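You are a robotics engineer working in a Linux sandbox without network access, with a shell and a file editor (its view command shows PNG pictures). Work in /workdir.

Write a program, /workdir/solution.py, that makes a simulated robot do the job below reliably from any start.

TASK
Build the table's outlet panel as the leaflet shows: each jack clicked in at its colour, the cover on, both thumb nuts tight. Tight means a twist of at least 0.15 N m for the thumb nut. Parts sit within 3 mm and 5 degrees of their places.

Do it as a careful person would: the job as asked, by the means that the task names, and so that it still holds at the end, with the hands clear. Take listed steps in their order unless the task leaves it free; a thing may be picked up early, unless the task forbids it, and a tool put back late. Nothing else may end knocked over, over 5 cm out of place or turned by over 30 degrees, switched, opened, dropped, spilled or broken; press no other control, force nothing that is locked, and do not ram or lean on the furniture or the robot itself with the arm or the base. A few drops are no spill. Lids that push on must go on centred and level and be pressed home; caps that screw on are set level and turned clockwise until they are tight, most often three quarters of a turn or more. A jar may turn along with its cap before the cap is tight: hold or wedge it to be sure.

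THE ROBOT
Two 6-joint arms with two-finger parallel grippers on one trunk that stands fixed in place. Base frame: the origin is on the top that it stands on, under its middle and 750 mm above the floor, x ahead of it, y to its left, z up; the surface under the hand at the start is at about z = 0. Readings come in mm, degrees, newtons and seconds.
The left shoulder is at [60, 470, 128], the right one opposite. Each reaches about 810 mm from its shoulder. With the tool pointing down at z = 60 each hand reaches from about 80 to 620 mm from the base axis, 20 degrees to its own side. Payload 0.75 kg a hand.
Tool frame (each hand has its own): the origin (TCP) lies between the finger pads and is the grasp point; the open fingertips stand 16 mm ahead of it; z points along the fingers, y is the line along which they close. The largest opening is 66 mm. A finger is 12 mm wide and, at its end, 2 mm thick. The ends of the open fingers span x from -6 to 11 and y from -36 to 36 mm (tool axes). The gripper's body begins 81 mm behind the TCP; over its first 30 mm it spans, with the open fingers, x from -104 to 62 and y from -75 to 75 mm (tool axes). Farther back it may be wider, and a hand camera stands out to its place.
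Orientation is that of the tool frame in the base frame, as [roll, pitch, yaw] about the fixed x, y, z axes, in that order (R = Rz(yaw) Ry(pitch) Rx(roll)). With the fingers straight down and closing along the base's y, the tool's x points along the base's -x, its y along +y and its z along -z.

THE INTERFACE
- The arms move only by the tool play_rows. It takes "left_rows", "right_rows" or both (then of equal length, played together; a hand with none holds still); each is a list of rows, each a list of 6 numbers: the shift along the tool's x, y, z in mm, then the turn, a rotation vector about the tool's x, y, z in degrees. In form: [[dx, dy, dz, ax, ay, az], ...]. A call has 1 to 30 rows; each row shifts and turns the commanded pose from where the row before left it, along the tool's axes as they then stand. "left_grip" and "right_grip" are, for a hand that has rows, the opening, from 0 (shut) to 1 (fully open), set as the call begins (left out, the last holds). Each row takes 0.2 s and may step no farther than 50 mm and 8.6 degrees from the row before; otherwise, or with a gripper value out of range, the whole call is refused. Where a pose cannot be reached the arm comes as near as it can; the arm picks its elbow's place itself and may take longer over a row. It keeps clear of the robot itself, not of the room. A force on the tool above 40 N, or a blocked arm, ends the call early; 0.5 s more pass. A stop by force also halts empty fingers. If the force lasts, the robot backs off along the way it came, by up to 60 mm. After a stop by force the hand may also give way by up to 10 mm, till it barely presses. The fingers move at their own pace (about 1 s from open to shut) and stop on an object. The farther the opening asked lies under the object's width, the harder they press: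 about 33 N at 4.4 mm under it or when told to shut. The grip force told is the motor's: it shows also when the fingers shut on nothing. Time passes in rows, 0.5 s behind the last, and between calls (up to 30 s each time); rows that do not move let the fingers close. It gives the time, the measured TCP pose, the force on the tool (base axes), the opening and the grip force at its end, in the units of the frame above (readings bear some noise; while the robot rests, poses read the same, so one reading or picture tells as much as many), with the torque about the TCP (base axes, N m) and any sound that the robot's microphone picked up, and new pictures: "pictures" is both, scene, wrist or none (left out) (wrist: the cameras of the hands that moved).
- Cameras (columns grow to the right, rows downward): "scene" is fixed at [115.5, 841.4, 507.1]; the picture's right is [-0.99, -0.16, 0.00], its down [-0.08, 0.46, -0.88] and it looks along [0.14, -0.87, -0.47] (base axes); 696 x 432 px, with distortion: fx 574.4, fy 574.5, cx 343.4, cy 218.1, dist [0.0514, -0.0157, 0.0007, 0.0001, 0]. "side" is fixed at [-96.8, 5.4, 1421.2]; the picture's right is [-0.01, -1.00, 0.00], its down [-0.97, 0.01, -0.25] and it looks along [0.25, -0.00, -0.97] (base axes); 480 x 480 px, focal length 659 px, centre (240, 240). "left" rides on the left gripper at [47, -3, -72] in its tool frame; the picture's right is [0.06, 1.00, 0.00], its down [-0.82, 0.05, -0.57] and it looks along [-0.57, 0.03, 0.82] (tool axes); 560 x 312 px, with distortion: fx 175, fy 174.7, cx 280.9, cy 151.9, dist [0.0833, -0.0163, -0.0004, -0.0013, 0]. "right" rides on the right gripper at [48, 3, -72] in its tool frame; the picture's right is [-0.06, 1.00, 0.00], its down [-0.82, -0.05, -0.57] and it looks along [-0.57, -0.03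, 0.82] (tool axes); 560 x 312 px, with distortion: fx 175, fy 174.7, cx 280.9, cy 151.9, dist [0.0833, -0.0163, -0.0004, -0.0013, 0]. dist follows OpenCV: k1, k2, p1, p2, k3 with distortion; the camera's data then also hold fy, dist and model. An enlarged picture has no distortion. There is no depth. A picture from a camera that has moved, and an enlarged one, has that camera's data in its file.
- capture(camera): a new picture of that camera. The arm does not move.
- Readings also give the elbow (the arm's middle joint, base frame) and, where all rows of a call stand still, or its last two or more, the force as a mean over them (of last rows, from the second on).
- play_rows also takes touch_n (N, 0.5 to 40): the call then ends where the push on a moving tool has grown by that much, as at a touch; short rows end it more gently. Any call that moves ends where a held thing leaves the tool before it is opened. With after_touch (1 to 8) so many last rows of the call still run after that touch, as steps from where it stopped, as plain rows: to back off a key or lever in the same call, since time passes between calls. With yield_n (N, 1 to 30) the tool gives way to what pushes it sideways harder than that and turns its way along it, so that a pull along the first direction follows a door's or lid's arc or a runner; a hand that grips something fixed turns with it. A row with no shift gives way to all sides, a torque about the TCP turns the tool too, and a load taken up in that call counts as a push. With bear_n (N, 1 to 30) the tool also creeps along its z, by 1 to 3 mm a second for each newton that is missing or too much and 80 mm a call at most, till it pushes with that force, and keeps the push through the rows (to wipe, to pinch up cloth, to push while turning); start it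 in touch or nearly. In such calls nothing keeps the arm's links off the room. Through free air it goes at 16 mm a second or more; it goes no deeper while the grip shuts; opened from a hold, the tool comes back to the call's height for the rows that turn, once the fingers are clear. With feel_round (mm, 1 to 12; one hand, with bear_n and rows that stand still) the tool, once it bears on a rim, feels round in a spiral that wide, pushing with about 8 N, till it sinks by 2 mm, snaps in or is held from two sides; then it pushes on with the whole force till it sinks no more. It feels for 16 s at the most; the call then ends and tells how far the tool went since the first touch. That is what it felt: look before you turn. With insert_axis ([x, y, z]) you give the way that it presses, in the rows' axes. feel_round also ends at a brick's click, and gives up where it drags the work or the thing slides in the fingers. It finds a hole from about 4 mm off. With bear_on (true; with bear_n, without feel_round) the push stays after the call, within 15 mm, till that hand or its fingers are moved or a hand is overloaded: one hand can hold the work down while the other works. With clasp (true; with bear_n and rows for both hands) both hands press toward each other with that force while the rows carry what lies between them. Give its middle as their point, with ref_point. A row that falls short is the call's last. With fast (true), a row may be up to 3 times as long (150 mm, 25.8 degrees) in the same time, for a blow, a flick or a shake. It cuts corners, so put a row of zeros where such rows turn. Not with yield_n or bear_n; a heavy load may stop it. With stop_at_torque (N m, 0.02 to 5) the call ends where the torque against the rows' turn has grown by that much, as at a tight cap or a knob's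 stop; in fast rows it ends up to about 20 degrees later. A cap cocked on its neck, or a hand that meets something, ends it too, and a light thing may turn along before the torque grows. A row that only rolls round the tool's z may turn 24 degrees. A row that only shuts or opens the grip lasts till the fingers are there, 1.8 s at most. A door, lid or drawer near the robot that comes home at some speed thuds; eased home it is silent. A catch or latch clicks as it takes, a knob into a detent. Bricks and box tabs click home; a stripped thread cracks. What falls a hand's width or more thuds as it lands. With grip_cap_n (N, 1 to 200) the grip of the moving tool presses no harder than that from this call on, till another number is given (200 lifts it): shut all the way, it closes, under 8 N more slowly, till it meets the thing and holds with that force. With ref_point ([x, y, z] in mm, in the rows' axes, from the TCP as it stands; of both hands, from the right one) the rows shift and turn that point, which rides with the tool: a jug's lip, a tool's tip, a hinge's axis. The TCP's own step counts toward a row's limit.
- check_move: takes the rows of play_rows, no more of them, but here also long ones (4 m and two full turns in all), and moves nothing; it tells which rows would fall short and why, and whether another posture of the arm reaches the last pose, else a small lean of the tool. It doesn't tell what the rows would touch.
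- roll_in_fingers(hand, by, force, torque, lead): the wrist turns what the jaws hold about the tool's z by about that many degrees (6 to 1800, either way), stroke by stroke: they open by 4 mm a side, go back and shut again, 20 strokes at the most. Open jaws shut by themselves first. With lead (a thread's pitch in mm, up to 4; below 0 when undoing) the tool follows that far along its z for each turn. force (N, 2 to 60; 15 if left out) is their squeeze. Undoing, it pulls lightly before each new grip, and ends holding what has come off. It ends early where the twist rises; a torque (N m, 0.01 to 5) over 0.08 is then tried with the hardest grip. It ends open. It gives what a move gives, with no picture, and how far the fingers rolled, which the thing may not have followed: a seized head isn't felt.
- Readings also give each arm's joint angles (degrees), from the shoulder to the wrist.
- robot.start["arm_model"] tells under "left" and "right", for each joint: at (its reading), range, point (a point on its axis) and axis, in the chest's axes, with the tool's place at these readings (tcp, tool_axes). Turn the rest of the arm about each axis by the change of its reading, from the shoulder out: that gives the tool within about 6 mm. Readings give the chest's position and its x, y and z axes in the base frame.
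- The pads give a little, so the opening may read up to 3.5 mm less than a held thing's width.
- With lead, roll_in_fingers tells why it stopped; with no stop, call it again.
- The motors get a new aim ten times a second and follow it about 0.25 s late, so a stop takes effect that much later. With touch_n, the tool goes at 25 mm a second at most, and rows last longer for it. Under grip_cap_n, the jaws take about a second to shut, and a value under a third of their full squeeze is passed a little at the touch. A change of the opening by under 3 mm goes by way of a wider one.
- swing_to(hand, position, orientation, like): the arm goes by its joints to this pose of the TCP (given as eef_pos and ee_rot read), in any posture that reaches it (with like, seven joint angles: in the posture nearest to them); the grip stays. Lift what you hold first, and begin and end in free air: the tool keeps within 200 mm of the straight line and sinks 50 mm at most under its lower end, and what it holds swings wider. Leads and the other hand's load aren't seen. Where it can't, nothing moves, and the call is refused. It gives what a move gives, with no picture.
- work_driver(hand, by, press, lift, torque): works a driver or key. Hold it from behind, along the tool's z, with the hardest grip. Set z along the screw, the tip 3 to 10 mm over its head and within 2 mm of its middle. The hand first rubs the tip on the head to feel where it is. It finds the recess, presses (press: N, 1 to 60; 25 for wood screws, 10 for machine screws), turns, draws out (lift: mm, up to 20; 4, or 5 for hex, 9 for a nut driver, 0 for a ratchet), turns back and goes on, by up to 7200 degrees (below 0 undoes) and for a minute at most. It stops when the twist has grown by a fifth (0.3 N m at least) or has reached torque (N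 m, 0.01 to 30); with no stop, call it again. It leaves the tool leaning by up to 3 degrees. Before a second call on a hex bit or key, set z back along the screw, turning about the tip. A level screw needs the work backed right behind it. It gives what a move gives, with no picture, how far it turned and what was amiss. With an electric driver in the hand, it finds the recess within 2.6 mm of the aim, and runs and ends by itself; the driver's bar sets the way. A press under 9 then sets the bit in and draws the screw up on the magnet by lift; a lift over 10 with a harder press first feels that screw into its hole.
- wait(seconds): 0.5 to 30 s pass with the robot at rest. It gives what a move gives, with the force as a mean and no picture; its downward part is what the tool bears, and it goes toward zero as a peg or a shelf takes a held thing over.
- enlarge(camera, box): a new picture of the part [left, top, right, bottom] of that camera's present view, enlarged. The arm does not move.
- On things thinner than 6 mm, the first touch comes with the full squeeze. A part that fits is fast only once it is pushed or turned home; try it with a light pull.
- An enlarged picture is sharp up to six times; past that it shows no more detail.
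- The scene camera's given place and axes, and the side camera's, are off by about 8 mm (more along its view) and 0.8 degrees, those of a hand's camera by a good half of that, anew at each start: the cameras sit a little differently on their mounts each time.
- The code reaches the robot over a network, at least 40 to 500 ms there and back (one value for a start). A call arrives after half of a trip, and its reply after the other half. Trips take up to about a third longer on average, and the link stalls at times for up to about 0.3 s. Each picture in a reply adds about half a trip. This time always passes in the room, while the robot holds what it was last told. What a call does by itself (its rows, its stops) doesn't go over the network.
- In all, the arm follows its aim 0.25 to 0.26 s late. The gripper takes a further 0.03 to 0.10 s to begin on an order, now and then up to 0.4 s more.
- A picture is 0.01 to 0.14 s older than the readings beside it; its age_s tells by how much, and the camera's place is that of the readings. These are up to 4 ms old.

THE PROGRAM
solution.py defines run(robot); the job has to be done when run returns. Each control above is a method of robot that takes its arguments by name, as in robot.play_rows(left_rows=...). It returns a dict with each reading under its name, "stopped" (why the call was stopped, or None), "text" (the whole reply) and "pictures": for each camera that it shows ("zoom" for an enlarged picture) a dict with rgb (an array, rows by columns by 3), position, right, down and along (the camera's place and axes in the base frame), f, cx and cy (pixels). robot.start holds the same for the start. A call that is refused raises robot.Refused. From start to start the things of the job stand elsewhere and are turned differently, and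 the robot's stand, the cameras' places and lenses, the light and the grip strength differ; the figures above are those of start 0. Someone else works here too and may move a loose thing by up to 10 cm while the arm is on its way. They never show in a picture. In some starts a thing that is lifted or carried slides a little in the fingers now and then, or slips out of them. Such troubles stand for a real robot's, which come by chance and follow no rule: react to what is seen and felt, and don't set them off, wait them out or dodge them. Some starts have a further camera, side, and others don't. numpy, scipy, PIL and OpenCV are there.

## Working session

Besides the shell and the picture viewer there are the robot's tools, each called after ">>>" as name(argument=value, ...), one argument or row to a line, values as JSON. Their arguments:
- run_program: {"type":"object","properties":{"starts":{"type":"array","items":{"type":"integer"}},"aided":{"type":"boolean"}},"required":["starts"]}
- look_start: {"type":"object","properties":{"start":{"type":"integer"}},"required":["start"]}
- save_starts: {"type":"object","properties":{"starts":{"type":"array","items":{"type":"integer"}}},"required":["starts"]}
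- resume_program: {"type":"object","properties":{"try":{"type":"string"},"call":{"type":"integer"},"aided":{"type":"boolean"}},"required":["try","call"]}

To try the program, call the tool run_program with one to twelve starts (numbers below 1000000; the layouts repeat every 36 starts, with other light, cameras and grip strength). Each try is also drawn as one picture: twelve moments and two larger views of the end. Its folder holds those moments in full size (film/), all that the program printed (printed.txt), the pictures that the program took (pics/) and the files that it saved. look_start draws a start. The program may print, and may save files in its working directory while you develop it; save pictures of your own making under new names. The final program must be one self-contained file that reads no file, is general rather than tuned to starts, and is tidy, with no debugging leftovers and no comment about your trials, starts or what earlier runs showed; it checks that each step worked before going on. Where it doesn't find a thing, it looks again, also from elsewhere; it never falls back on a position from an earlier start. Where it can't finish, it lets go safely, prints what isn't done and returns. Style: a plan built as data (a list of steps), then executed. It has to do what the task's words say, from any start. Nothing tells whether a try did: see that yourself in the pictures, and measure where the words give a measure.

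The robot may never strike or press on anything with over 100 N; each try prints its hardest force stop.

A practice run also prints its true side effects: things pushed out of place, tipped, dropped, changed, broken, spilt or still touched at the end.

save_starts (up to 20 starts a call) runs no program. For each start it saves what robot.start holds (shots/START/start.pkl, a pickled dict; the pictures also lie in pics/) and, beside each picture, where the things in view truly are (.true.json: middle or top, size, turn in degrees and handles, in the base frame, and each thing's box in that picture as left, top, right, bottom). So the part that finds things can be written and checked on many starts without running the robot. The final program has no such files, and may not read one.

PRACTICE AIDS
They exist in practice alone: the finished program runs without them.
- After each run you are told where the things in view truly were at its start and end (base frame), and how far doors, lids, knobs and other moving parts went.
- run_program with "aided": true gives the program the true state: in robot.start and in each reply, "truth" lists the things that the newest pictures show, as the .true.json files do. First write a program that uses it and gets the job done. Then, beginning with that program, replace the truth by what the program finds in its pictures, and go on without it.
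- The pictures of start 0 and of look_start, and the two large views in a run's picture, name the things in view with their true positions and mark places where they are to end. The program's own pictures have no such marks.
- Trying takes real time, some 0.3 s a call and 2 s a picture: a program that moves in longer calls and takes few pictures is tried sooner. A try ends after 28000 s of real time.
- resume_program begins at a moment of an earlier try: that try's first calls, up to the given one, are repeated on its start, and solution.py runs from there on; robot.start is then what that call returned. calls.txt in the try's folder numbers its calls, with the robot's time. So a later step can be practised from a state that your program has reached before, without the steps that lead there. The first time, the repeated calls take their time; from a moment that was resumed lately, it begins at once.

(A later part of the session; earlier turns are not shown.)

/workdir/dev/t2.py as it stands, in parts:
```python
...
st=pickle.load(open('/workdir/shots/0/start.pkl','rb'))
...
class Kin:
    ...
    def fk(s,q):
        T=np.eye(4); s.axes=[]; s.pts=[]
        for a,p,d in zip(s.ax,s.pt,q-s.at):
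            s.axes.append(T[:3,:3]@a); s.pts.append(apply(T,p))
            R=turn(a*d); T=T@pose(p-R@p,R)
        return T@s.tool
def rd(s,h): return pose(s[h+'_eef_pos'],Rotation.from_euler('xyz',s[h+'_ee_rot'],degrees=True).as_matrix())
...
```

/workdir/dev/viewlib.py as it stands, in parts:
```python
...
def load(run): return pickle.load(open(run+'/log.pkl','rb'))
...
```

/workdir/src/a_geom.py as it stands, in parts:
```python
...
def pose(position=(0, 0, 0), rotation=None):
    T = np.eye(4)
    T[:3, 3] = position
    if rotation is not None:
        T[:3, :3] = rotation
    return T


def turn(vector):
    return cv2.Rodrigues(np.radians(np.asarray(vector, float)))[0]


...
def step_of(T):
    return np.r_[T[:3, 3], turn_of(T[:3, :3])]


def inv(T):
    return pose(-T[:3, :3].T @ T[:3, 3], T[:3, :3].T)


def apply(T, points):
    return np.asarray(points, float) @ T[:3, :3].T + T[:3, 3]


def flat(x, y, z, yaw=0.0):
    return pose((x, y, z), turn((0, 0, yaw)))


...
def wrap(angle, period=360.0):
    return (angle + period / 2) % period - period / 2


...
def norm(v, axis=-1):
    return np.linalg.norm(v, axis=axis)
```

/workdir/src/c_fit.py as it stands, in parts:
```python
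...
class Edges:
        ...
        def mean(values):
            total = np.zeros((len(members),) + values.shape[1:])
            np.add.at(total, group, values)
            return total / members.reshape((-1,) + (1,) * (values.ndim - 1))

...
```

View /tmp/a.png

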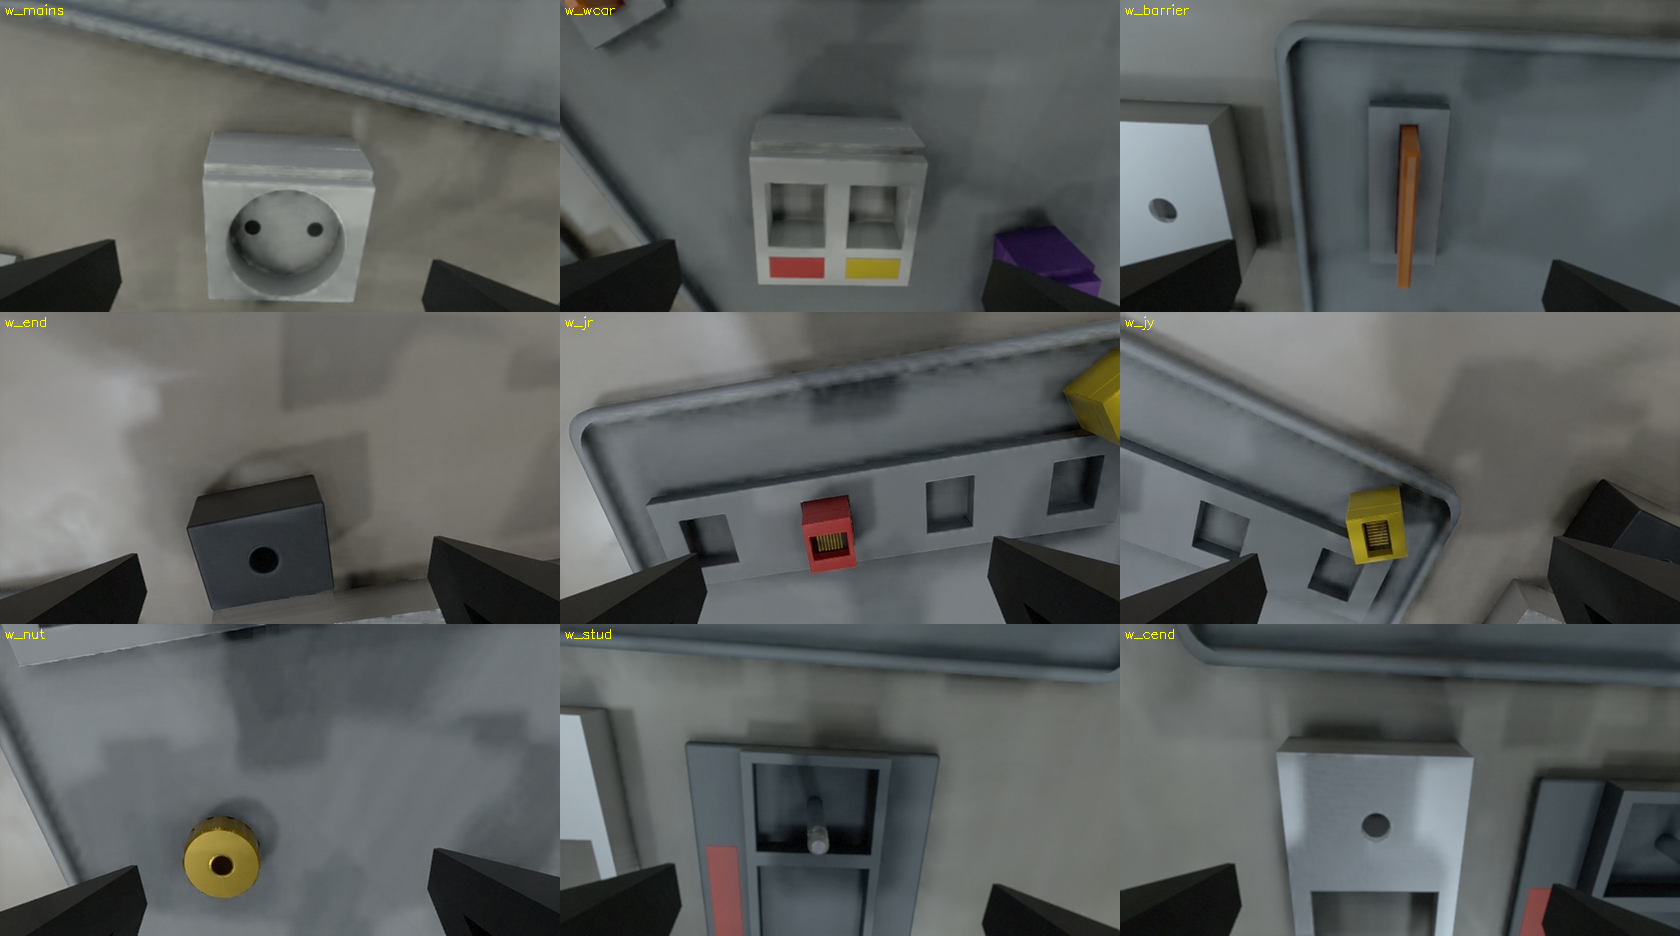

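View /tmp/b.png

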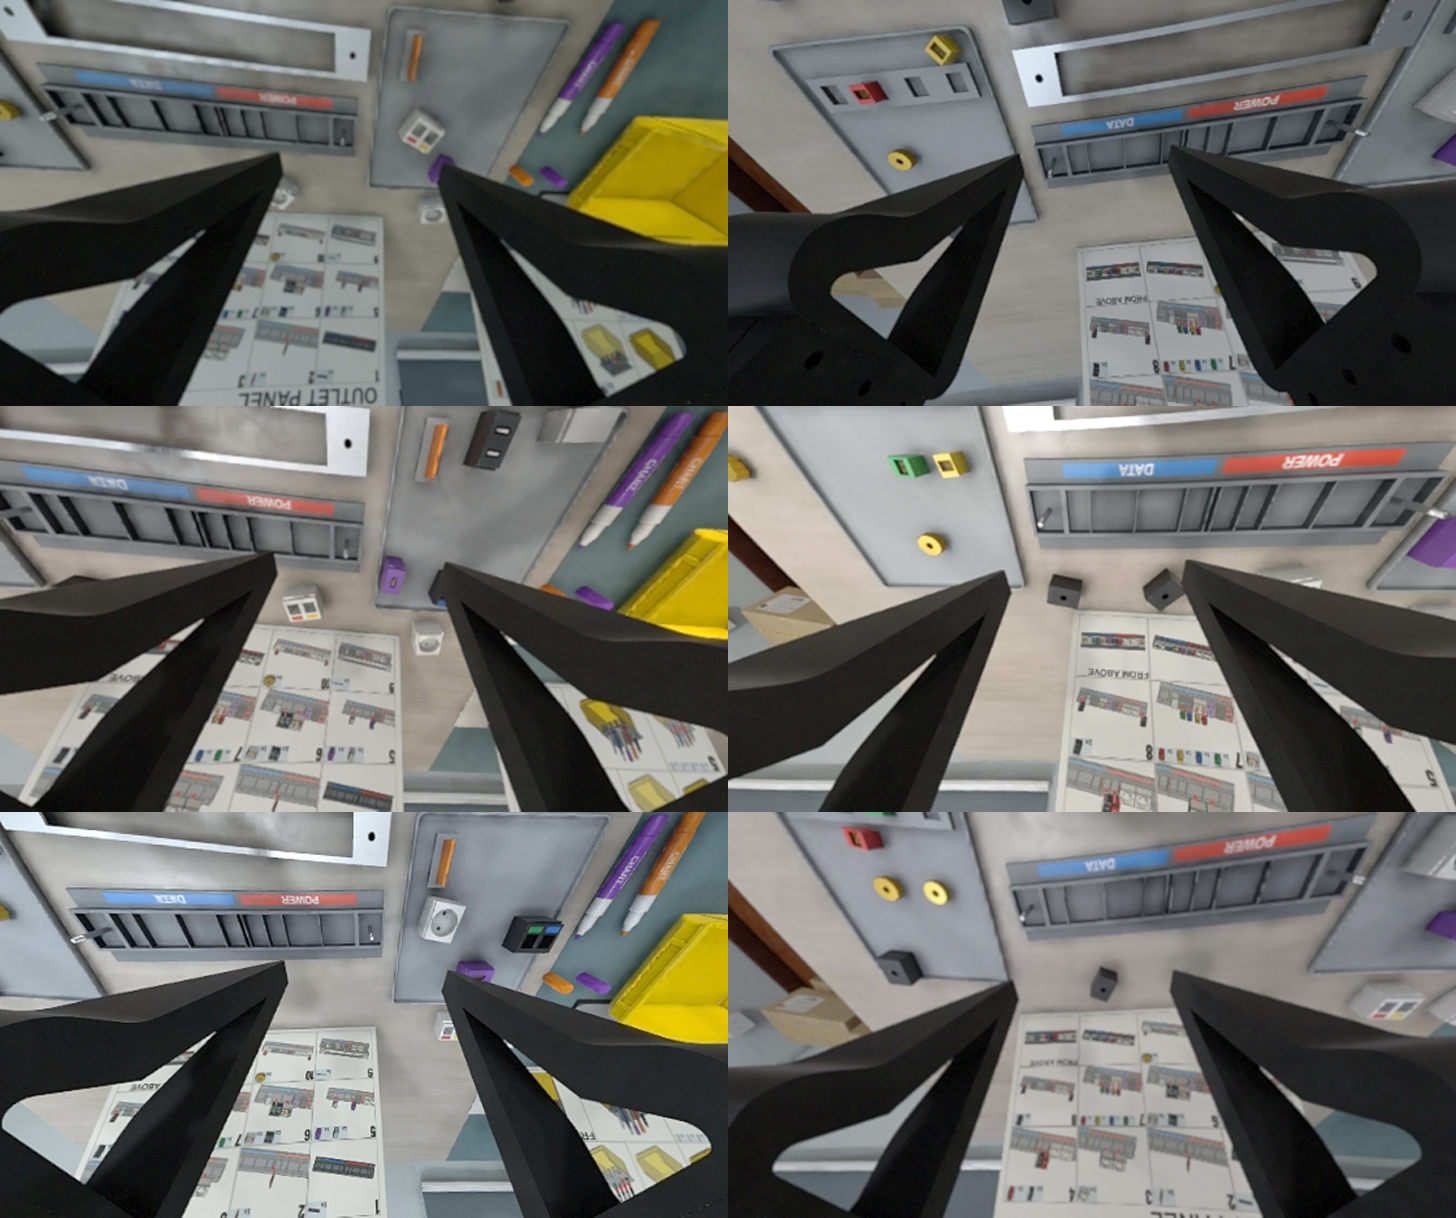

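```bash
cd /workdir/dev; cat > t11.py <<'E'
from t2 import *
import json
m=st['arm_model']['left']; print(np.array(m['range'])); 
K=Kin(st,'left'); print(K.fk(np.zeros(6))[:3].round(2)); print(np.array(K.pts).round(2)); print(np.array(K.axes).round(4))
K=Kin(st,'right'); print(K.fk(np.zeros(6))[:3].round(2)); print(np.array(K.pts).round(2)); print(np.array(K.axes).round(4))
L,R=np.array([60,470]),np.array([60,-470])
for s in range(18):
    th={}
    for f in glob.glob(f'/workdir/shots/{s}/pics/*.true.json'):
        for t in json.load(open(f))['things']: th[(t['name'],tuple(t['centre']))]=t
    th=list(th.values())
    c=[t for t in th if 'chassis' in t['name']][0]; C=flat(*c['centre'][:2],0,c['yaw'])
    d=lambda p:(int(norm(p[:2]-L)),int(norm(p[:2]-R)))
    cv=[t for t in th if 'cover' in t['name']][0]; b=[t for t in th if 'barrier' in t['name']][0]
    ds=[(min(d(np.array(t['centre']))),t['name'][:5],t['centre'][:2]) for t in th if 'outlet' not in t['name']]
    print(s,c['centre'][:2],c['yaw'],'mid',d(C[:,3]),'studs',d(apply(C,[-168,0,0]))[0],d(apply(C,[168,0,0]))[1],'cov',cv['centre'][:2],cv['yaw'],'bar',b['centre'][:2],b['yaw'],'near',min(ds),'far',max(ds))
E
python3 t11.py
```

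```text
[[-175.  175.]
 [-104.   70.]
 [   0.    0.]
 [   2.  178.]
 [-175.  175.]
 [-105.  126.]
 [-175.  175.]]
[[  1.     0.    -0.   119.52]
 [ -0.     1.     0.   469.98]
 [  0.    -0.     1.   927.76]]
[[ 60.   470.    80.  ]
 [ 60.   470.   128.  ]
 [119.54 470.02 428.07]
 [119.54 469.98 628.1 ]
 [119.58 469.96 728.03]
 [119.6  470.   832.75]]
[[ 0.  0. -1.]
 [-0.  1.  0.]
 [-0.  1. -0.]
 [ 0.  0. -1.]
 [-0.  1. -0.]
 [ 0. -0. -1.]]
[[   1.     -0.     -0.    119.47]
 [   0.      1.      0.   -469.92]
 [   0.     -0.      1.    927.73]]
[[  60.   -470.     80.  ]
 [  60.   -470.    128.  ]
 [ 119.55 -470.01  428.04]
 [ 119.55 -469.95  628.04]
 [ 119.55 -469.95  728.01]
 [ 119.58 -469.97  832.72]]
[[ 0.  0.  1.]
 [-0.  1.  0.]
 [-0.  1.  0.]
 [-0.  0.  1.]
 [-0.  1.  0.]
 [ 0.  0.  1.]]
0 [400.0, -20.0] -90.0 mid (596, 564) studs 468 441 cov [303.0, -12.0] -90.0 bar [300.0, 230.0] -90.0 near (178, 'data ', [217.0, -386.0]) far (626, 'mains', [515.0, 40.0])
1 [430.0, -27.0] -82.0 mid (619, 577) studs 479 480 cov [290.0, -11.0] -93.0 bar [300.0, 230.0] -90.0 near (167, 'data ', [127.0, -317.0]) far (517, 'jack ', [527.0, 248.0])
2 [390.0, -30.0] -86.0 mid (599, 550) studs 460 437 cov [284.0, -15.0] -91.0 bar [300.0, 230.0] -90.0 near (162, 'data ', [209.0, -404.0]) far (594, 'video', [485.0, 55.0])
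3 [400.0, -70.0] -90.0 mid (638, 524) studs 503 411 cov [304.0, -73.0] -89.0 bar [300.0, 180.0] -90.0 near (172, 'data ', [215.0, -395.0]) far (610, 'jack ', [495.0, 41.0])
4 [346.0, -70.0] -90.0 mid (611, 491) studs 469 368 cov [186.0, -70.0] -111.0 bar [250.0, 180.0] -90.0 near (160, 'data ', [160.0, -345.0]) far (595, 'video', [468.0, 36.0])
5 [430.0, -22.0] -91.0 mid (615, 581) studs 494 461 cov [279.0, -11.0] -97.0 bar [300.0, 230.0] -90.0 near (192, 'data ', [103.0, -282.0]) far (520, 'end b', [548.0, -289.0])
6 [398.0, -22.0] -95.0 mid (596, 561) studs 479 428 cov [291.0, -31.0] -91.0 bar [305.0, 224.0] -90.0 near (207, 'mains', [76.0, 263.0]) far (600, 'video', [510.0, 72.0])
7 [337.0, -70.0] -87.0 mid (606, 486) studs 458 368 cov [227.0, -74.0] -91.0 bar [250.0, 180.0] -90.0 near (153, 'blank', [155.0, 349.0]) far (514, 'end b', [460.0, -147.0])
8 [408.0, -22.0] -91.0 mid (602, 567) studs 477 444 cov [301.0, -12.0] -84.0 bar [300.0, 230.0] -90.0 near (154, 'end b', [164.0, -356.0]) far (527, 'mains', [559.0, 298.0])
9 [349.0, -80.0] -92.0 mid (621, 485) studs 482 359 cov [242.0, -78.0] -90.0 bar [250.0, 180.0] -90.0 near (122, 'end b', [48.0, -348.0]) far (534, 'jack ', [502.0, 169.0])
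10 [384.0, -22.0] -89.0 mid (589, 552) studs 456 430 cov [290.0, -20.0] -90.0 bar [300.0, 230.0] -90.0 near (155, 'data ', [164.0, -355.0]) far (528, 'end b', [497.0, -173.0])
11 [376.0, -32.0] -90.0 mid (593, 540) studs 459 415 cov [283.0, -21.0] -89.0 bar [300.0, 230.0] -90.0 near (141, 'end b', [111.0, -338.0]) far (581, 'end b', [489.0, -78.0])
12 [401.0, -61.0] -90.0 mid (631, 532) studs 498 417 cov [294.0, -66.0] -95.0 bar [300.0, 180.0] -90.0 near (156, 'end b', [207.0, -523.0]) far (434, 'mains', [374.0, 170.0])
13 [361.0, -165.0] -85.0 mid (702, 428) studs 548 344 cov [243.0, -168.0] -93.0 bar [250.0, 80.0] -90.0 near (158, 'data ', [180.0, -367.0]) far (529, 'fuse ', [493.0, 165.0])
14 [350.0, -70.0] -90.0 mid (612, 494) studs 471 371 cov [249.0, -80.0] -89.0 bar [255.0, 178.0] -89.0 near (210, 'jack ', [158.0, 284.0]) far (585, 'jack ', [440.0, 25.0])
15 [409.0, -30.0] -89.0 mid (609, 561) studs 479 444 cov [304.0, -21.0] -86.0 bar [300.0, 230.0] -90.0 near (151, 'end b', [140.0, -341.0]) far (537, 'fuse ', [556.0, 263.0])
16 [397.0, -25.0] -90.0 mid (598, 558) studs 469 436 cov [227.0, -21.0] 84.0 bar [300.0, 230.0] -90.0 near (166, 'blank', [159.0, 336.0]) far (650, 'video', [521.0, -11.0])
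17 [393.0, -14.0] -87.0 mid (587, 564) studs 452 447 cov [290.0, -20.0] -90.0 bar [300.0, 230.0] -90.0 near (145, 'end b', [110.0, -333.0]) far (541, 'end b', [517.0, -180.0])
```

```bash
cd /workdir/dev; cat > t12.py <<'E'
from t2 import *
import matplotlib; 
E
python3 -c "import matplotlib; print(matplotlib.__version__)"; python3 -c "import torch" ; python3 -c "import mujoco"; cat e1.py; python3 - <<'E'
import sys; sys.path.insert(0,'/workdir/dev')
from t2 import *
L=load('/workdir/runs/006_start0'); print(L[3]['reply']['text'][:1500]); print(L[3]['reply'].keys()); print(L[2]['reply']['text'][:1500]); print(L[2]['reply'].keys()); print({k:v for k,v in L[3]['reply']['pictures']['zoom'].items() if k!='rgb'})
E
```

```text
def run(robot):
    np.set_printoptions(suppress=True,linewidth=200)
    x=X(robot); t0=time.time()
    x.go('right',pose([300,-420,250],down(0)))
    print(x.last['text'])
    x.go('left',pose([300,380,250],down(0)))
    for i,b in enumerate([[165,145,245,225],[220,145,300,225],[270,145,350,225]]): x.zoom('side',b,f'side{i}')
    for i,b in enumerate([[165,190,245,270],[270,190,350,270]]): x.zoom('side',b,f'sidec{i}')
    x.cap('left','surveyL'); x.cap('right','surveyR')
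    x.go('left',pose([380,100,200],down(-90))); print(x.err('left'))
    x.go('left',pose([380,80,90],down(-90))); print(x.err('left'))
    x.cap('left','hoverL')
    x.zoom('left',[140,0,420,156],'hoverLz')
    print('time',time.time()-t0)
    for ax in range(3):
        for sg in (1,-1,):
            for i in range(10):
                T=x.cmd['left'].copy(); T[ax,3]+=sg*1.5
                r=x.go('left',T,'step')
                print(ax,sg,i,r['time_s'],r['left_eef_pos'],x.err('left'),r['left_joint angles'],r['left_force'])
    print('time',time.time()-t0)
    x.save()
1.05 times; it has an f, cx and cy of its own
dict_keys(['stopped', 'text', '1.05 times; it has an f, cx and cy of its own', 'pictures'])
time_s: 5.9
left_eef_pos: [199.2, 0.8, 153.2]
left_ee_rot: [179.5, -0.2, 179.9]
left_force: [-4.3, 13.3, -2.1]
left_mean force: [-4.06, 13.84, -2.83]
left_ft_torque: [0.22, 0.18, 0.0]
left_opening: 65.9
left_grasp_force: 0.0
left_joint angles: [73.5, 27.6, 0.0, 65.0, 0.0, 88.0, 73.3]
left_elbow: [114.1, 285.0, 364.7]
right_eef_pos: [299.4, -421.1, 249.3]
right_ee_rot: [179.5, -0.2, -180.0]
right_force: [6.7, 1.9, 2.5]
right_mean force: [6.8, 1.84, 2.88]
right_ft_torque: [-0.08, -0.29, -0.04]
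right_opening: 66.1
right_grasp_force: 0.0
right_joint angles: [11.1, -21.5, 0.0, 107.7, 0.5, 94.0, 11.1]
right_elbow: [8.7, -481.9, 428.7]
left joints allow a turn about the tool's z of: [240.0, -100.0]
chest position: [0.0, 0.0, 127.8]
chest axes: [[1.0, 0.0, 0.0], [0.0, 1.0, 0.0], [0.0, 0.0, 1.0]]
dict_keys(['stopped', 'text', 'time_s', 'left_eef_pos', 'left_ee_rot', 'left_force', 'left_mean force', 'left_ft_torque', 'left_opening', 'left_grasp_force', 'left_joint angles', 'left_elbow', 'right_eef_pos', 'right_ee_rot', 'right_force', 'right_mean force', 'right_ft_torque', 'right_opening', 'right_grasp_force', 'right_joint angles', 'right_elbow', "left joints allow a turn about the tool's z of", 'chest position', 'chest axes', 'pictures'])
{'position': array([151.7,  -2.5, 225.9]), 'right': array([-0.06,  1.  ,  0.01]), 'down': array([0.82, 0.04, 0.57]), 'along': array([ 0.57,  0.04, -0.82]), 'f': 183.6, 'cx': 279.4, 'cy': 151.9, 'age_s': 0.037}Traceback (most recent call last):
  File "<string>", line 1, in <module>
    import matplotlib; print(matplotlib.__version__)
    ^^^^^^^^^^^^^^^^^
ModuleNotFoundError: No module named 'matplotlib'
Traceback (most recent call last):
  File "<string>", line 1, in <module>
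    import torch
ModuleNotFoundError: No module named 'torch'
```

```bash
cd /workdir; cat > src/d_kin.py <<'E'
# ---------------------------------------------------------------- an arm's kinematics

def about_z(angle):
    c, s = np.cos(np.radians(angle)), np.sin(np.radians(angle))
    return np.array([[c, -s, 0], [s, c, 0], [0, 0, 1]])


def about_y(angle):
    c, s = np.cos(np.radians(angle)), np.sin(np.radians(angle))
    return np.array([[c, 0, s], [0, 1, 0], [-s, 0, c]])


def down(heading, tilt=0.0):
    """The tool pointing down, turned by heading about the vertical and leaning about its closing line."""
    return about_z(heading) @ about_y(180 + tilt)


class Kinematics:
    """Joint angles are counted about the base's z and y axes, with the arm upright at zero."""

    def __init__(self, start, hand):
        model, used = start["arm_model"][hand], [0, 1, 3, 4, 5, 6]
        at, points, axes, ranges = (np.array(model[k], float)[used] for k in ("at", "point", "axis", "range"))
        T, upright = np.eye(4), []
        for angle, point, axis in zip(at, points, axes):
            upright.append(apply(T, point))
            R = turn(-angle * axis / norm(axis))
            T = T @ pose(point - R @ point, R)
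        self.shoulder = np.round(upright[1] + start["chest position"])
        self.upper = (upright[2] - upright[1])[[0, 2]]
        self.fore = upright[4][2] - upright[2][2]
        self.hand = apply(T, model["tcp"])[2] - upright[4][2]
        self.low, self.high = ranges.T

    def tool(self, q):
        swing = about_z(q[0])
        upper, fore = swing @ about_y(q[1]), swing @ about_y(q[1] + q[2])
        R = fore @ about_z(q[3]) @ about_y(q[4]) @ about_z(q[5])
        return pose(self.shoulder + upper[:, [0, 2]] @ self.upper + self.fore * fore[:, 2] + self.hand * R[:, 2], R)

    def joints(self, T, roll=0.0):
        """The elbow-up joint angles of a tool pose, with the last one nearest to roll; NaN beyond reach."""
        wrist = T[:3, 3] - self.hand * T[:3, 2] - self.shoulder
        out, a, b, c = np.hypot(*wrist[:2]), norm(self.upper), self.fore, norm(wrist)
        if not abs(a - b) < c < a + b:
            return np.full(6, np.nan)
        crook = np.arctan2(*self.upper)
        swing, lift, bend = np.degrees([
            np.arctan2(wrist[1], wrist[0]),
            np.arctan2(out, wrist[2]) - np.arccos((a * a + c * c - b * b) / (2 * a * c)) - crook,
            np.arccos((c * c - a * a - b * b) / (2 * a * b)) + crook])
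        R = (about_z(swing) @ about_y(lift + bend)).T @ T[:3, :3]
        twist, nod, last = np.degrees([np.arctan2(R[1, 2], R[0, 2]), np.arccos(np.clip(R[2, 2], -1, 1)),
                                       np.arctan2(R[2, 1], -R[2, 0])])
        return np.array([swing, lift, bend, twist, nod, roll + wrap(last - roll)])
E
cat > dev/e4.py <<'E'
import pickle,time
def run(robot):
    log=[]; rng=np.random.default_rng(0)
    for h,s in (('left',1),('right',-1)):
        K=Kinematics(robot.start,h)
        for P,psi in (([380,s*20,140],-90*s),([400,s*250,140],0),([180,s*330,140],-60*s)):
            T=pose(P,down(psi)); t0=time.time()
            r=robot.swing_to(hand=h,position=[float(v) for v in P],orientation=[float(v) for v in Rotation.from_matrix(T[:3,:3]).as_euler('xyz',degrees=True)])
            q0=K.joints(T); q=q0.copy(); log.append((h,'swing',q.copy(),r)); print(h,r['time_s'],round(time.time()-t0,1),r['stopped'])
            for i in range(50):
                if i%5==0: d=rng.choice([-1,1],6)*rng.uniform(1,2.2,6)*[.6,.6,1.3,1,1,1]; qn=q0+d
                else: qn=q+np.sign(d)*rng.uniform(.02,.35,6)*[.5,.5,1,1,1,1]
                r=robot.play_rows(**{h+'_rows':[[float(v) for v in step_of(inv(K.tool(q))@K.tool(q+(qn-q)/2))],[float(v) for v in step_of(inv(K.tool(q+(qn-q)/2))@K.tool(qn))]]})
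                q=qn; log.append((h,'step',q.copy(),r))
                if i%10==9: log.append((h,'wait',q.copy(),robot.wait(seconds=2)))
        T=pose([300,420*s,250],down(0))
        robot.swing_to(hand=h,position=[300,420*s,250],orientation=[180,0,180])
    pickle.dump(log,open('log.pkl','wb'))
E
cat src/a_geom.py src/d_kin.py dev/e4.py > solution.py
python3 - <<'E'
import sys; sys.path.insert(0,'/workdir/dev')
from t2 import *
for h in('left','right'):
    K=Kinematics(st,h); print(K.__dict__); q=K.joints(rd(st,h)); print(q,st[h+'_joint angles'],step_of(inv(K.tool(q))@rd(st,h)))
print(down(0))
E
```

```text
{'shoulder': array([ 60., 470., 128.]), 'upper': array([ 59.54, 300.07]), 'fore': np.float64(299.96753957757244), 'hand': np.float64(199.72901752044174), 'low': array([-175., -104.,    2., -175., -105., -175.]), 'high': array([175.,  70., 178., 175., 126., 175.])}
[-50.22   8.27  69.56  -0.16 103.08 -50.15] [50.2, 8.3, 0.0, 69.6, 0.2, 103.1, 50.1] [ 0.  0.  0.  0. -0.  0.]
{'shoulder': array([  60., -470.,  128.]), 'upper': array([ 59.55, 300.04]), 'fore': np.float64(299.9604074221535), 'hand': np.float64(199.72249778770413), 'low': array([-175., -104.,    2., -175., -105., -175.]), 'high': array([175.,  70., 178., 175., 126., 175.])}
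[51.59 14.34 74.4  -0.05 92.11 51.39] [51.6, 14.4, 0.0, 74.4, 0.0, 92.1, 51.3] [ 0. -0. -0. -0. -0.  0.]
[[-1.  0.  0.]
 [ 0.  1.  0.]
 [-0.  0. -1.]]
```

>>> run_program(
  starts=[0,1],
)

```text
start 0: the program ran to its end; ended at 411 s after 338 calls; force stops 0; side effects: none; picture: runs/007_start0/film.png
truly, at the start (base frame, mm): outlet chassis middle [400.0, -20.0, 27.0], turned -90.0 degrees; mains module middle [543.0, 322.0, 18.0], turned -81.0 degrees; jack carrier middle [387.0, 261.0, 23.0], turned 64.0 degrees; video module middle [452.0, 313.0, 23.0], turned -106.0 degrees; jack carrier middle [139.0, 112.0, 18.0], turned 36.0 degrees; fuse module middle [163.0, 190.0, 18.0], turned 130.0 degrees; mains module middle [515.0, 40.0, 18.0], turned -129.0 degrees; blank module middle [218.0, 239.0, 18.0], turned -10.0 degrees; charger module middle [222.0, 321.0, 18.0], turned 55.0 degrees; barrier middle [300.0, 230.0, 21.0], turned -90.0 degrees; end block middle [245.0, -172.0, 16.0], turned 2.0 degrees; end block middle [470.0, -350.0, 21.0], turned -68.0 degrees; outlet cover middle [303.0, -12.0, 12.0], turned -90.0 degrees; data jack middle [300.0, -351.0, 18.0], turned -90.0 degrees; data jack middle [272.0, -262.0, 18.0], turned -147.0 degrees; data jack middle [217.0, -386.0, 13.0], turned 95.0 degrees
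truly, at the end (base frame, mm): outlet chassis middle [400.0, -20.0, 27.0], turned -90.0 degrees; mains module middle [543.0, 322.0, 18.0], turned -81.0 degrees; jack carrier middle [387.0, 261.0, 23.0], turned 64.0 degrees; video module middle [452.0, 313.0, 23.0], turned -106.0 degrees; jack carrier middle [139.0, 112.0, 18.0], turned 36.0 degrees; fuse module middle [163.0, 190.0, 18.0], turned 130.0 degrees; mains module middle [515.0, 40.0, 18.0], turned -129.0 degrees; blank module middle [218.0, 239.0, 18.0], turned -10.0 degrees; charger module middle [222.0, 321.0, 18.0], turned 55.0 degrees; barrier middle [300.0, 230.0, 21.0], turned -90.0 degrees; end block middle [245.0, -172.0, 16.0], turned 2.0 degrees; end block middle [470.0, -350.0, 21.0], turned -68.0 degrees; outlet cover middle [303.0, -12.0, 12.0], turned -90.0 degrees; data jack middle [300.0, -351.0, 18.0], turned -90.0 degrees; data jack middle [272.0, -262.0, 18.0], turned -147.0 degrees; data jack middle [217.0, -386.0, 13.0], turned 95.0 degrees
left 1.9 1.4 None
left 70.5 1.2 None
left 138.2 0.8 None
right 207.6 1.3 None
right 275.7 1.0 None
right 343.1 1.1 None

start 1: the program ran to its end; ended at 387 s after 338 calls; force stops 0; side effects: none; picture: runs/007_start1/film.png
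truly, at the start (base frame, mm): outlet chassis middle [430.0, -27.0, 27.0], turned -82.0 degrees; mains module middle [453.0, 347.0, 23.0], turned 22.0 degrees; jack carrier middle [527.0, 248.0, 18.0], turned 90.0 degrees; video module middle [552.0, 353.0, 18.0], turned 28.0 degrees; jack carrier middle [368.0, 357.0, 23.0], turned 34.0 degrees; fuse module middle [156.0, 217.0, 18.0], turned -96.0 degrees; mains module middle [380.0, 230.0, 23.0], turned -90.0 degrees; blank module middle [290.0, 350.0, 23.0], turned 92.0 degrees; charger module middle [162.0, 158.0, 18.0], turned -51.0 degrees; barrier middle [300.0, 230.0, 21.0], turned -90.0 degrees; end block middle [432.0, -260.0, 21.0], turned -76.0 degrees; end block middle [324.0, -465.0, 16.0], turned 154.0 degrees; outlet cover middle [290.0, -11.0, 12.0], turned -93.0 degrees; data jack middle [189.0, -244.0, 13.0], turned -30.0 degrees; data jack middle [271.0, -251.0, 18.0], turned -49.0 degrees; data jack middle [127.0, -317.0, 13.0], turned -74.0 degrees
truly, at the end (base frame, mm): outlet chassis middle [430.0, -27.0, 27.0], turned -82.0 degrees; mains module middle [453.0, 347.0, 23.0], turned 22.0 degrees; jack carrier middle [527.0, 248.0, 18.0], turned 90.0 degrees; video module middle [552.0, 353.0, 18.0], turned 28.0 degrees; jack carrier middle [368.0, 357.0, 23.0], turned 34.0 degrees; fuse module middle [156.0, 217.0, 18.0], turned -96.0 degrees; mains module middle [380.0, 230.0, 23.0], turned -90.0 degrees; blank module middle [290.0, 350.0, 23.0], turned 92.0 degrees; charger module middle [162.0, 158.0, 18.0], turned -51.0 degrees; barrier middle [300.0, 230.0, 21.0], turned -90.0 degrees; end block middle [432.0, -260.0, 21.0], turned -76.0 degrees; end block middle [324.0, -465.0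, 16.0], turned 154.0 degrees; outlet cover middle [290.0, -11.0, 12.0], turned -93.0 degrees; data jack middle [189.0, -244.0, 13.0], turned -30.0 degrees; data jack middle [271.0, -251.0, 18.0], turned -49.0 degrees; data jack middle [127.0, -317.0, 13.0], turned -74.0 degrees
left 1.8 1.1 None
left 65.8 1.3 None
left 129.2 0.7 None
right 194.6 1.0 None
right 259.7 1.0 None
right 323.2 0.8 None
```

```bash
cd /workdir/dev; ls -la --time-style=full-iso ../runs/007_start0/{log.pkl,solution.py} ../runs/007_start1/{log.pkl,solution.py}; cat > t12.py <<'E'
from t2 import *
for run in ('007_start0','007_start1'):
  L=load('/workdir/runs/'+run); K={h:Kinematics(st,h) for h in('left','right')}
  segs=[]
  for h,tag,q,r in L:
    if tag=='swing': segs.append([])
    segs[-1].append((h,tag,q,K[h].joints(rd(r,h),q[5]),r))
  for s in segs:
    h=s[0][0]
    C=np.array([e[2] for e in s if e[1]!='wait']); Q=np.array([e[3] for e in s if e[1]!='wait'])
    W=np.array([b[3]-a[3] for a,b in zip(s,s[1:]) if b[1]=='wait'])
    dq=np.diff(Q,axis=0); lag=(C-Q)[1:]; dc=np.diff(C,axis=0); big=(np.arange(len(dq))%5==0)
    print(run[-1],h,'q',C[0].round(0),'first lag',(C-Q)[0],'wait',abs(W).max(0))
    for nm,m in(('big',big),('small',~big)):
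        p=[lag[m&(dq[:,j]>.08)&(dc[:,j]>0),j] for j in range(6)]; n=[lag[m&(dq[:,j]<-.08)&(dc[:,j]<0),j] for j in range(6)]
        print('  ',nm,' | '.join('%.2f(%.2f) %.2f(%.2f)'%(a.mean(),a.std(),b.mean(),b.std()) for a,b in zip(p,n)))
s=segs[0]
for a,b in list(zip(s,s[1:]))[:24]: print(b[1],b[2]-a[2],b[3]-a[3],b[2]-b[3])
E
python3 t12.py 2>&1 | grep -v Warn
```

```text
-rw-r--r-- 1 agent agent 620201 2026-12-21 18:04:56.736037023 +0000 ../runs/007_start0/log.pkl
-rw-r--r-- 1 agent agent   5272 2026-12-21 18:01:02.222314293 +0000 ../runs/007_start0/solution.py
-rw-r--r-- 1 agent agent 621183 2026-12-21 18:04:44.516036511 +0000 ../runs/007_start1/log.pkl
-rw-r--r-- 1 agent agent   5272 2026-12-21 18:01:02.950615245 +0000 ../runs/007_start1/solution.py
0 left q [-55.  45.  36.  -0.  98.  35.] first lag [-0.24 -0.32 -0.93  0.24 -0.14  0.31] wait [0.07 0.13 0.22 0.09 0.19 0.09]
   big -0.19(0.37) -0.43(0.26) | -0.39(0.12) -2.34(0.30) | -0.15(0.39) -0.67(0.31) | 0.25(0.13) -0.25(0.16) | 0.01(0.17) 0.04(0.10) | 0.26(0.21) 0.04(0.26)
   small 0.13(0.07) -0.61(0.05) | -0.82(0.18) -1.94(0.39) | -0.38(0.41) -0.40(0.31) | 0.12(0.12) -0.18(0.11) | -0.03(0.26) -0.09(0.27) | 0.57(0.39) -0.20(0.20)
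0 left q [-33.  11.  93.   0.  76. -33.] first lag [ 0.04 -1.51 -0.13 -0.01 -0.03 -0.47] wait [0.07 0.11 0.18 0.11 0.07 0.09]
   big 0.14(0.15) -0.09(0.07) | -0.19(0.09) -1.32(0.47) | -0.11(0.06) -0.88(0.17) | 0.17(0.15) -0.29(0.12) | 0.28(0.15) -0.21(0.14) | 0.27(0.05) -0.15(0.13)
   small 0.15(0.15) -0.09(0.08) | -0.31(0.08) -1.49(0.10) | -0.21(0.10) -0.81(0.08) | 0.21(0.08) -0.06(0.10) | 0.11(0.13) -0.11(0.15) | 0.11(0.20) -0.08(0.05)
0 left q [-49. -31. 136.  -0.  75.  11.] first lag [ 0.1  -0.64  0.11 -0.16 -0.35  0.44] wait [0.08 0.06 0.09 0.12 0.11 0.16]
   big 0.11(0.32) -0.23(0.19) | -0.13(0.15) -0.54(0.08) | -0.02(0.11) -0.70(0.06) | 0.20(0.14) -0.07(0.08) | 0.10(0.15) -0.31(0.17) | -0.01(0.26) -0.10(0.21)
   small 0.04(0.11) -0.06(0.16) | -0.08(0.10) -0.32(0.09) | -0.08(0.07) -0.79(0.18) | 0.14(0.10) -0.06(0.16) | 0.19(0.12) -0.30(0.18) | 0.05(0.18) -0.14(0.28)
0 right q [ 55.  45.  36.   0.  98. -35.] first lag [ 0.07 -0.07 -1.44 -0.06  0.37 -0.34] wait [0.12 0.2  0.27 0.08 0.21 0.02]
   big -0.01(0.12) 0.12(0.15) | -0.35(0.19) -1.85(0.68) | -0.33(0.59) -0.95(0.37) | 0.30(0.06) -0.16(0.13) | 0.09(0.21) -0.02(0.30) | -0.02(0.05) -0.22(0.10)
   small 0.05(0.05) -0.27(0.00) | -0.55(0.19) -1.95(0.43) | -0.63(0.23) -0.67(0.44) | 0.16(0.14) -0.07(0.09) | 0.14(0.23) 0.10(0.17) | 0.03(0.12) -0.13(0.14)
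0 right q [33. 11. 93. -0. 76. 33.] first lag [-0.14 -1.61  0.14 -0.05 -0.27  0.29] wait [0.07 0.06 0.13 0.09 0.08 0.08]
   big 0.05(0.06) -0.04(0.00) | -0.28(0.04) -1.55(0.13) | 0.08(0.20) -0.82(0.11) | 0.28(0.09) -0.19(0.12) | 0.09(0.11) -0.34(0.15) | 0.10(0.18) -0.09(0.23)
   small 0.17(0.02) -0.07(0.06) | -0.31(0.13) -1.38(0.18) | 0.01(0.14) -0.76(0.11) | 0.26(0.10) -0.17(0.10) | 0.08(0.15) -0.31(0.16) | 0.10(0.16) -0.08(0.15)
0 right q [ 49. -31. 136.   0.  75. -11.] first lag [ 0.08 -0.67  0.13 -0.13  0.11 -0.49] wait [0.1  0.08 0.17 0.12 0.09 0.72]
   big 0.12(0.12) -0.03(0.06) | 0.08(0.06) -0.62(0.37) | 0.05(0.11) -0.86(0.13) | 0.23(0.09) -0.12(0.12) | 0.17(0.05) -0.31(0.16) | 0.27(0.20) -0.35(0.37)
   small 0.12(0.11) -0.02(0.16) | -0.16(0.12) -0.48(0.13) | -0.03(0.05) -0.78(0.09) | 0.25(0.08) -0.16(0.12) | 0.18(0.11) -0.24(0.15) | 0.14(0.19) -0.10(0.25)
1 left q [-55.  45.  36.  -0.  98.  35.] first lag [-0.08 -0.31 -1.07 -0.03  0.3   0.22] wait [0.04 0.09 0.21 0.15 0.19 0.09]
   big -0.12(0.13) -0.09(0.13) | -0.32(0.39) -1.90(0.56) | -0.90(0.71) -0.79(0.68) | 0.25(0.04) -0.20(0.13) | 0.12(0.46) -0.14(0.22) | 0.25(0.29) -0.16(0.27)
   small 0.19(0.04) -0.17(0.04) | -0.72(0.21) -1.89(0.31) | -0.47(0.39) -0.57(0.31) | 0.09(0.09) -0.17(0.13) | 0.14(0.26) -0.02(0.26) | 0.32(0.38) -0.09(0.16)
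1 left q [-33.  11.  93.   0.  76. -33.] first lag [ 0.21 -1.73  0.23 -0.19 -0.41  0.14] wait [0.02 0.08 0.1  0.09 0.17 0.28]
   big 0.13(0.11) -0.08(0.05) | 0.04(0.06) -1.32(0.51) | -0.19(0.20) -0.76(0.30) | 0.18(0.10) -0.23(0.01) | 0.30(0.17) -0.29(0.22) | 0.15(0.22) -0.10(0.12)
   small 0.12(0.08) -0.19(0.10) | -0.27(0.18) -1.46(0.08) | -0.18(0.13) -0.68(0.12) | 0.16(0.07) -0.08(0.13) | 0.14(0.15) -0.01(0.19) | 0.09(0.14) -0.12(0.08)
1 left q [-49. -32. 136.  -0.  76.  11.] first lag [-0.03 -0.87  0.19 -0.18 -0.3   0.52] wait [0.03 0.05 0.15 0.05 0.11 0.04]
   big 0.25(0.25) -0.23(0.11) | -0.08(0.14) -0.52(0.16) | -0.11(0.07) -0.74(0.28) | 0.22(0.07) -0.24(0.16) | 0.16(0.12) -0.16(0.17) | 0.05(0.14) -0.10(0.36)
   small -0.06(0.12) -0.12(0.13) | -0.08(0.07) -0.32(0.13) | -0.15(0.09) -0.86(0.07) | 0.16(0.12) -0.02(0.07) | 0.22(0.10) -0.17(0.14) | -0.03(0.20) -0.20(0.22)
1 right q [ 55.  45.  36.   0.  98. -35.] first lag [ 0.21 -0.12 -1.41 -0.22  0.28 -0.12] wait [0.01 0.14 0.25 0.08 0.17 0.09]
   big -0.07(0.22) 0.10(0.07) | -0.49(0.48) -1.87(0.21) | -0.78(0.56) -1.61(0.60) | 0.18(0.11) -0.11(0.11) | 0.47(0.52) 0.34(0.30) | 0.10(0.10) -0.26(0.11)
   small 0.10(0.06) -0.07(0.04) | -0.68(0.38) -1.81(0.12) | -0.75(0.42) -0.78(0.56) | 0.12(0.12) -0.10(0.10) | 0.26(0.30) 0.10(0.16) | 0.09(0.11) -0.22(0.14)
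1 right q [33. 11. 93. -0. 76. 33.] first lag [-0.16 -1.57 -0.05  0.01 -0.05  0.35] wait [0.04 0.09 0.29 0.31 0.26 0.07]
   big 0.08(0.04) 0.09(0.00) | -0.28(0.01) -1.65(0.15) | 0.00(0.05) -0.80(0.15) | 0.15(0.07) -0.28(0.16) | 0.07(0.21) -0.25(0.06) | 0.41(0.20) -0.16(0.12)
   small 0.01(0.01) -0.09(0.10) | -0.27(0.03) -1.51(0.13) | -0.01(0.11) -0.81(0.10) | 0.06(0.15) -0.17(0.12) | 0.13(0.16) -0.22(0.17) | 0.18(0.15) -0.06(0.13)
1 right q [ 49. -32. 136.   0.  75. -11.] first lag [ 0.13 -0.78  0.13 -0.01  0.14 -0.47] wait [0.09 0.04 0.06 0.02 0.06 0.04]
   big 0.25(0.31) 0.12(0.12) | 0.05(0.17) -0.61(0.13) | 0.16(0.16) -0.97(0.10) | 0.03(0.08) -0.17(0.14) | 0.32(0.11) -0.33(0.12) | 0.41(0.33) 0.12(0.10)
   small 0.14(0.10) 0.12(0.16) | -0.23(0.09) -0.58(0.13) | -0.02(0.13) -0.78(0.10) | 0.09(0.11) -0.22(0.11) | 0.09(0.08) -0.14(0.17) | 0.28(0.19) 0.04(0.21)
step [ 0.61  1.19  2.72 -1.73 -1.88 -1.65] [ 0.44  1.22  1.82 -1.73 -1.27 -1.05] [ 0.09 -0.34 -0.17 -0.03 -0.3  -0.38]
step [ 0.16  0.14  0.02 -0.3  -0.03 -0.26] [ 0.08  0.81 -0.45 -0.17  0.32 -0.65] [ 0.17 -1.    0.3  -0.16 -0.65  0.01]
step [ 0.04  0.15  0.2  -0.12 -0.16 -0.03] [ 0.02  0.03  0.83 -0.02 -0.72  0.04] [ 0.19 -0.88 -0.33 -0.26 -0.09 -0.06]
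step [ 0.03  0.12  0.23 -0.22 -0.15 -0.35] [ 0.04 -0.02  0.09 -0.29 -0.13 -0.18] [ 0.18 -0.74 -0.19 -0.19 -0.11 -0.23]
step [ 0.17  0.12  0.23 -0.25 -0.15 -0.06] [ 0.09  0.14  0.13 -0.4  -0.14 -0.13] [ 0.26 -0.75 -0.08 -0.04 -0.11 -0.17]
step [-0.07 -0.49 -0.65  4.05  0.68  0.97] [ 0.16 -0.07  0.27  3.75  0.11  0.85] [ 0.03 -1.17 -1.01  0.26  0.45 -0.05]
step [ 0.11  0.07  0.15  0.31 -0.09 -0.23] [ 0.04 -0.04 -1.04  0.31  0.99 -0.  ] [ 0.1  -1.07  0.18  0.27 -0.64 -0.27]
step [ 0.02  0.15  0.28  0.1  -0.31 -0.04] [-0.01  0.07  0.02  0.05 -0.37 -0.  ] [ 0.13 -0.99  0.44  0.32 -0.58 -0.31]
step [ 0.07  0.03  0.17  0.28 -0.1  -0.04] [ 0.01 -0.03  0.25  0.54 -0.1  -0.24] [ 0.19 -0.93  0.36  0.06 -0.58 -0.11]
step [ 0.08  0.04  0.05  0.21 -0.12 -0.24] [ 0.08 -0.01  0.77  0.16 -0.87 -0.03] [ 0.18 -0.87 -0.36  0.11  0.17 -0.32]
wait [0. 0. 0. 0. 0. 0.] [-0.01  0.04 -0.    0.06  0.04 -0.  ] [ 0.19 -0.92 -0.36  0.05  0.13 -0.32]
step [-0.55 -2.58 -0.66 -0.81  0.16  0.33] [-0.26 -1.16 -0.43 -0.47  0.34 -0.05] [-0.1  -2.34 -0.59 -0.28 -0.05  0.06]
step [ 0.08 -0.11  0.35  0.33 -0.17 -0.27] [-0.03 -0.17 -0.14  0.   -0.06  0.08] [ 0.   -2.28 -0.1   0.05 -0.16 -0.29]
step [ 0.09 -0.1   0.28  0.16 -0.26 -0.25] [-0.02 -0.53  0.98  0.07 -0.86 -0.23] [ 0.12 -1.85 -0.8   0.13  0.43 -0.31]
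step [ 0.16 -0.03  0.26  0.33 -0.34 -0.02] [ 0.07  0.04  0.14  0.27 -0.12 -0.11] [ 0.21 -1.92 -0.68  0.18  0.21 -0.23]
step [ 0.15 -0.17  0.34  0.07 -0.34 -0.31] [ 0.11 -0.01 -0.05  0.2   0.06 -0.57] [ 0.25 -2.08 -0.29  0.05 -0.19  0.02]
step [-2.34  2.73 -5.69 -4.06  1.73  0.35] [-2.07  0.45 -3.86 -3.87  0.79  0.37] [-0.02  0.2  -2.12 -0.14  0.75 -0.  ]
step [-0.02  0.13 -0.22 -0.03 -0.26 -0.03] [ 0.06  0.79 -1.39 -0.11  0.44  0.03] [-0.09 -0.46 -0.95 -0.06  0.05 -0.06]
step [-0.14  0.09 -0.33 -0.04 -0.3  -0.04] [-0.03  0.14 -0.4  -0.05 -0.18 -0.04] [-0.2  -0.5  -0.87 -0.05 -0.06 -0.06]
step [-0.07  0.08 -0.34 -0.21 -0.11 -0.1 ] [-0.09  0.21 -0.58 -0.1  -0.16 -0.21] [-0.18 -0.63 -0.63 -0.15 -0.    0.05]
step [-0.16  0.05 -0.06 -0.12 -0.21 -0.2 ] [-0.01  0.06 -0.1   0.01  0.03 -0.21] [-0.32 -0.65 -0.59 -0.27 -0.25  0.06]
wait [0. 0. 0. 0. 0. 0.] [-0.04 -0.01  0.02  0.09 -0.07 -0.03] [-0.28 -0.63 -0.62 -0.36 -0.18  0.09]
step [ 2.45 -0.43  0.39  4.19  0.96  0.82] [ 2.3  -0.12  1.63  3.55 -0.12  0.61] [-0.13 -0.94 -1.86  0.28  0.9   0.3 ]
step [ 0.11  0.15 -0.07  0.15 -0.32 -0.03] [-0.03  0.11 -1.06  0.28  0.64  0.13] [ 0.01 -0.9  -0.87  0.15 -0.06  0.13]
```

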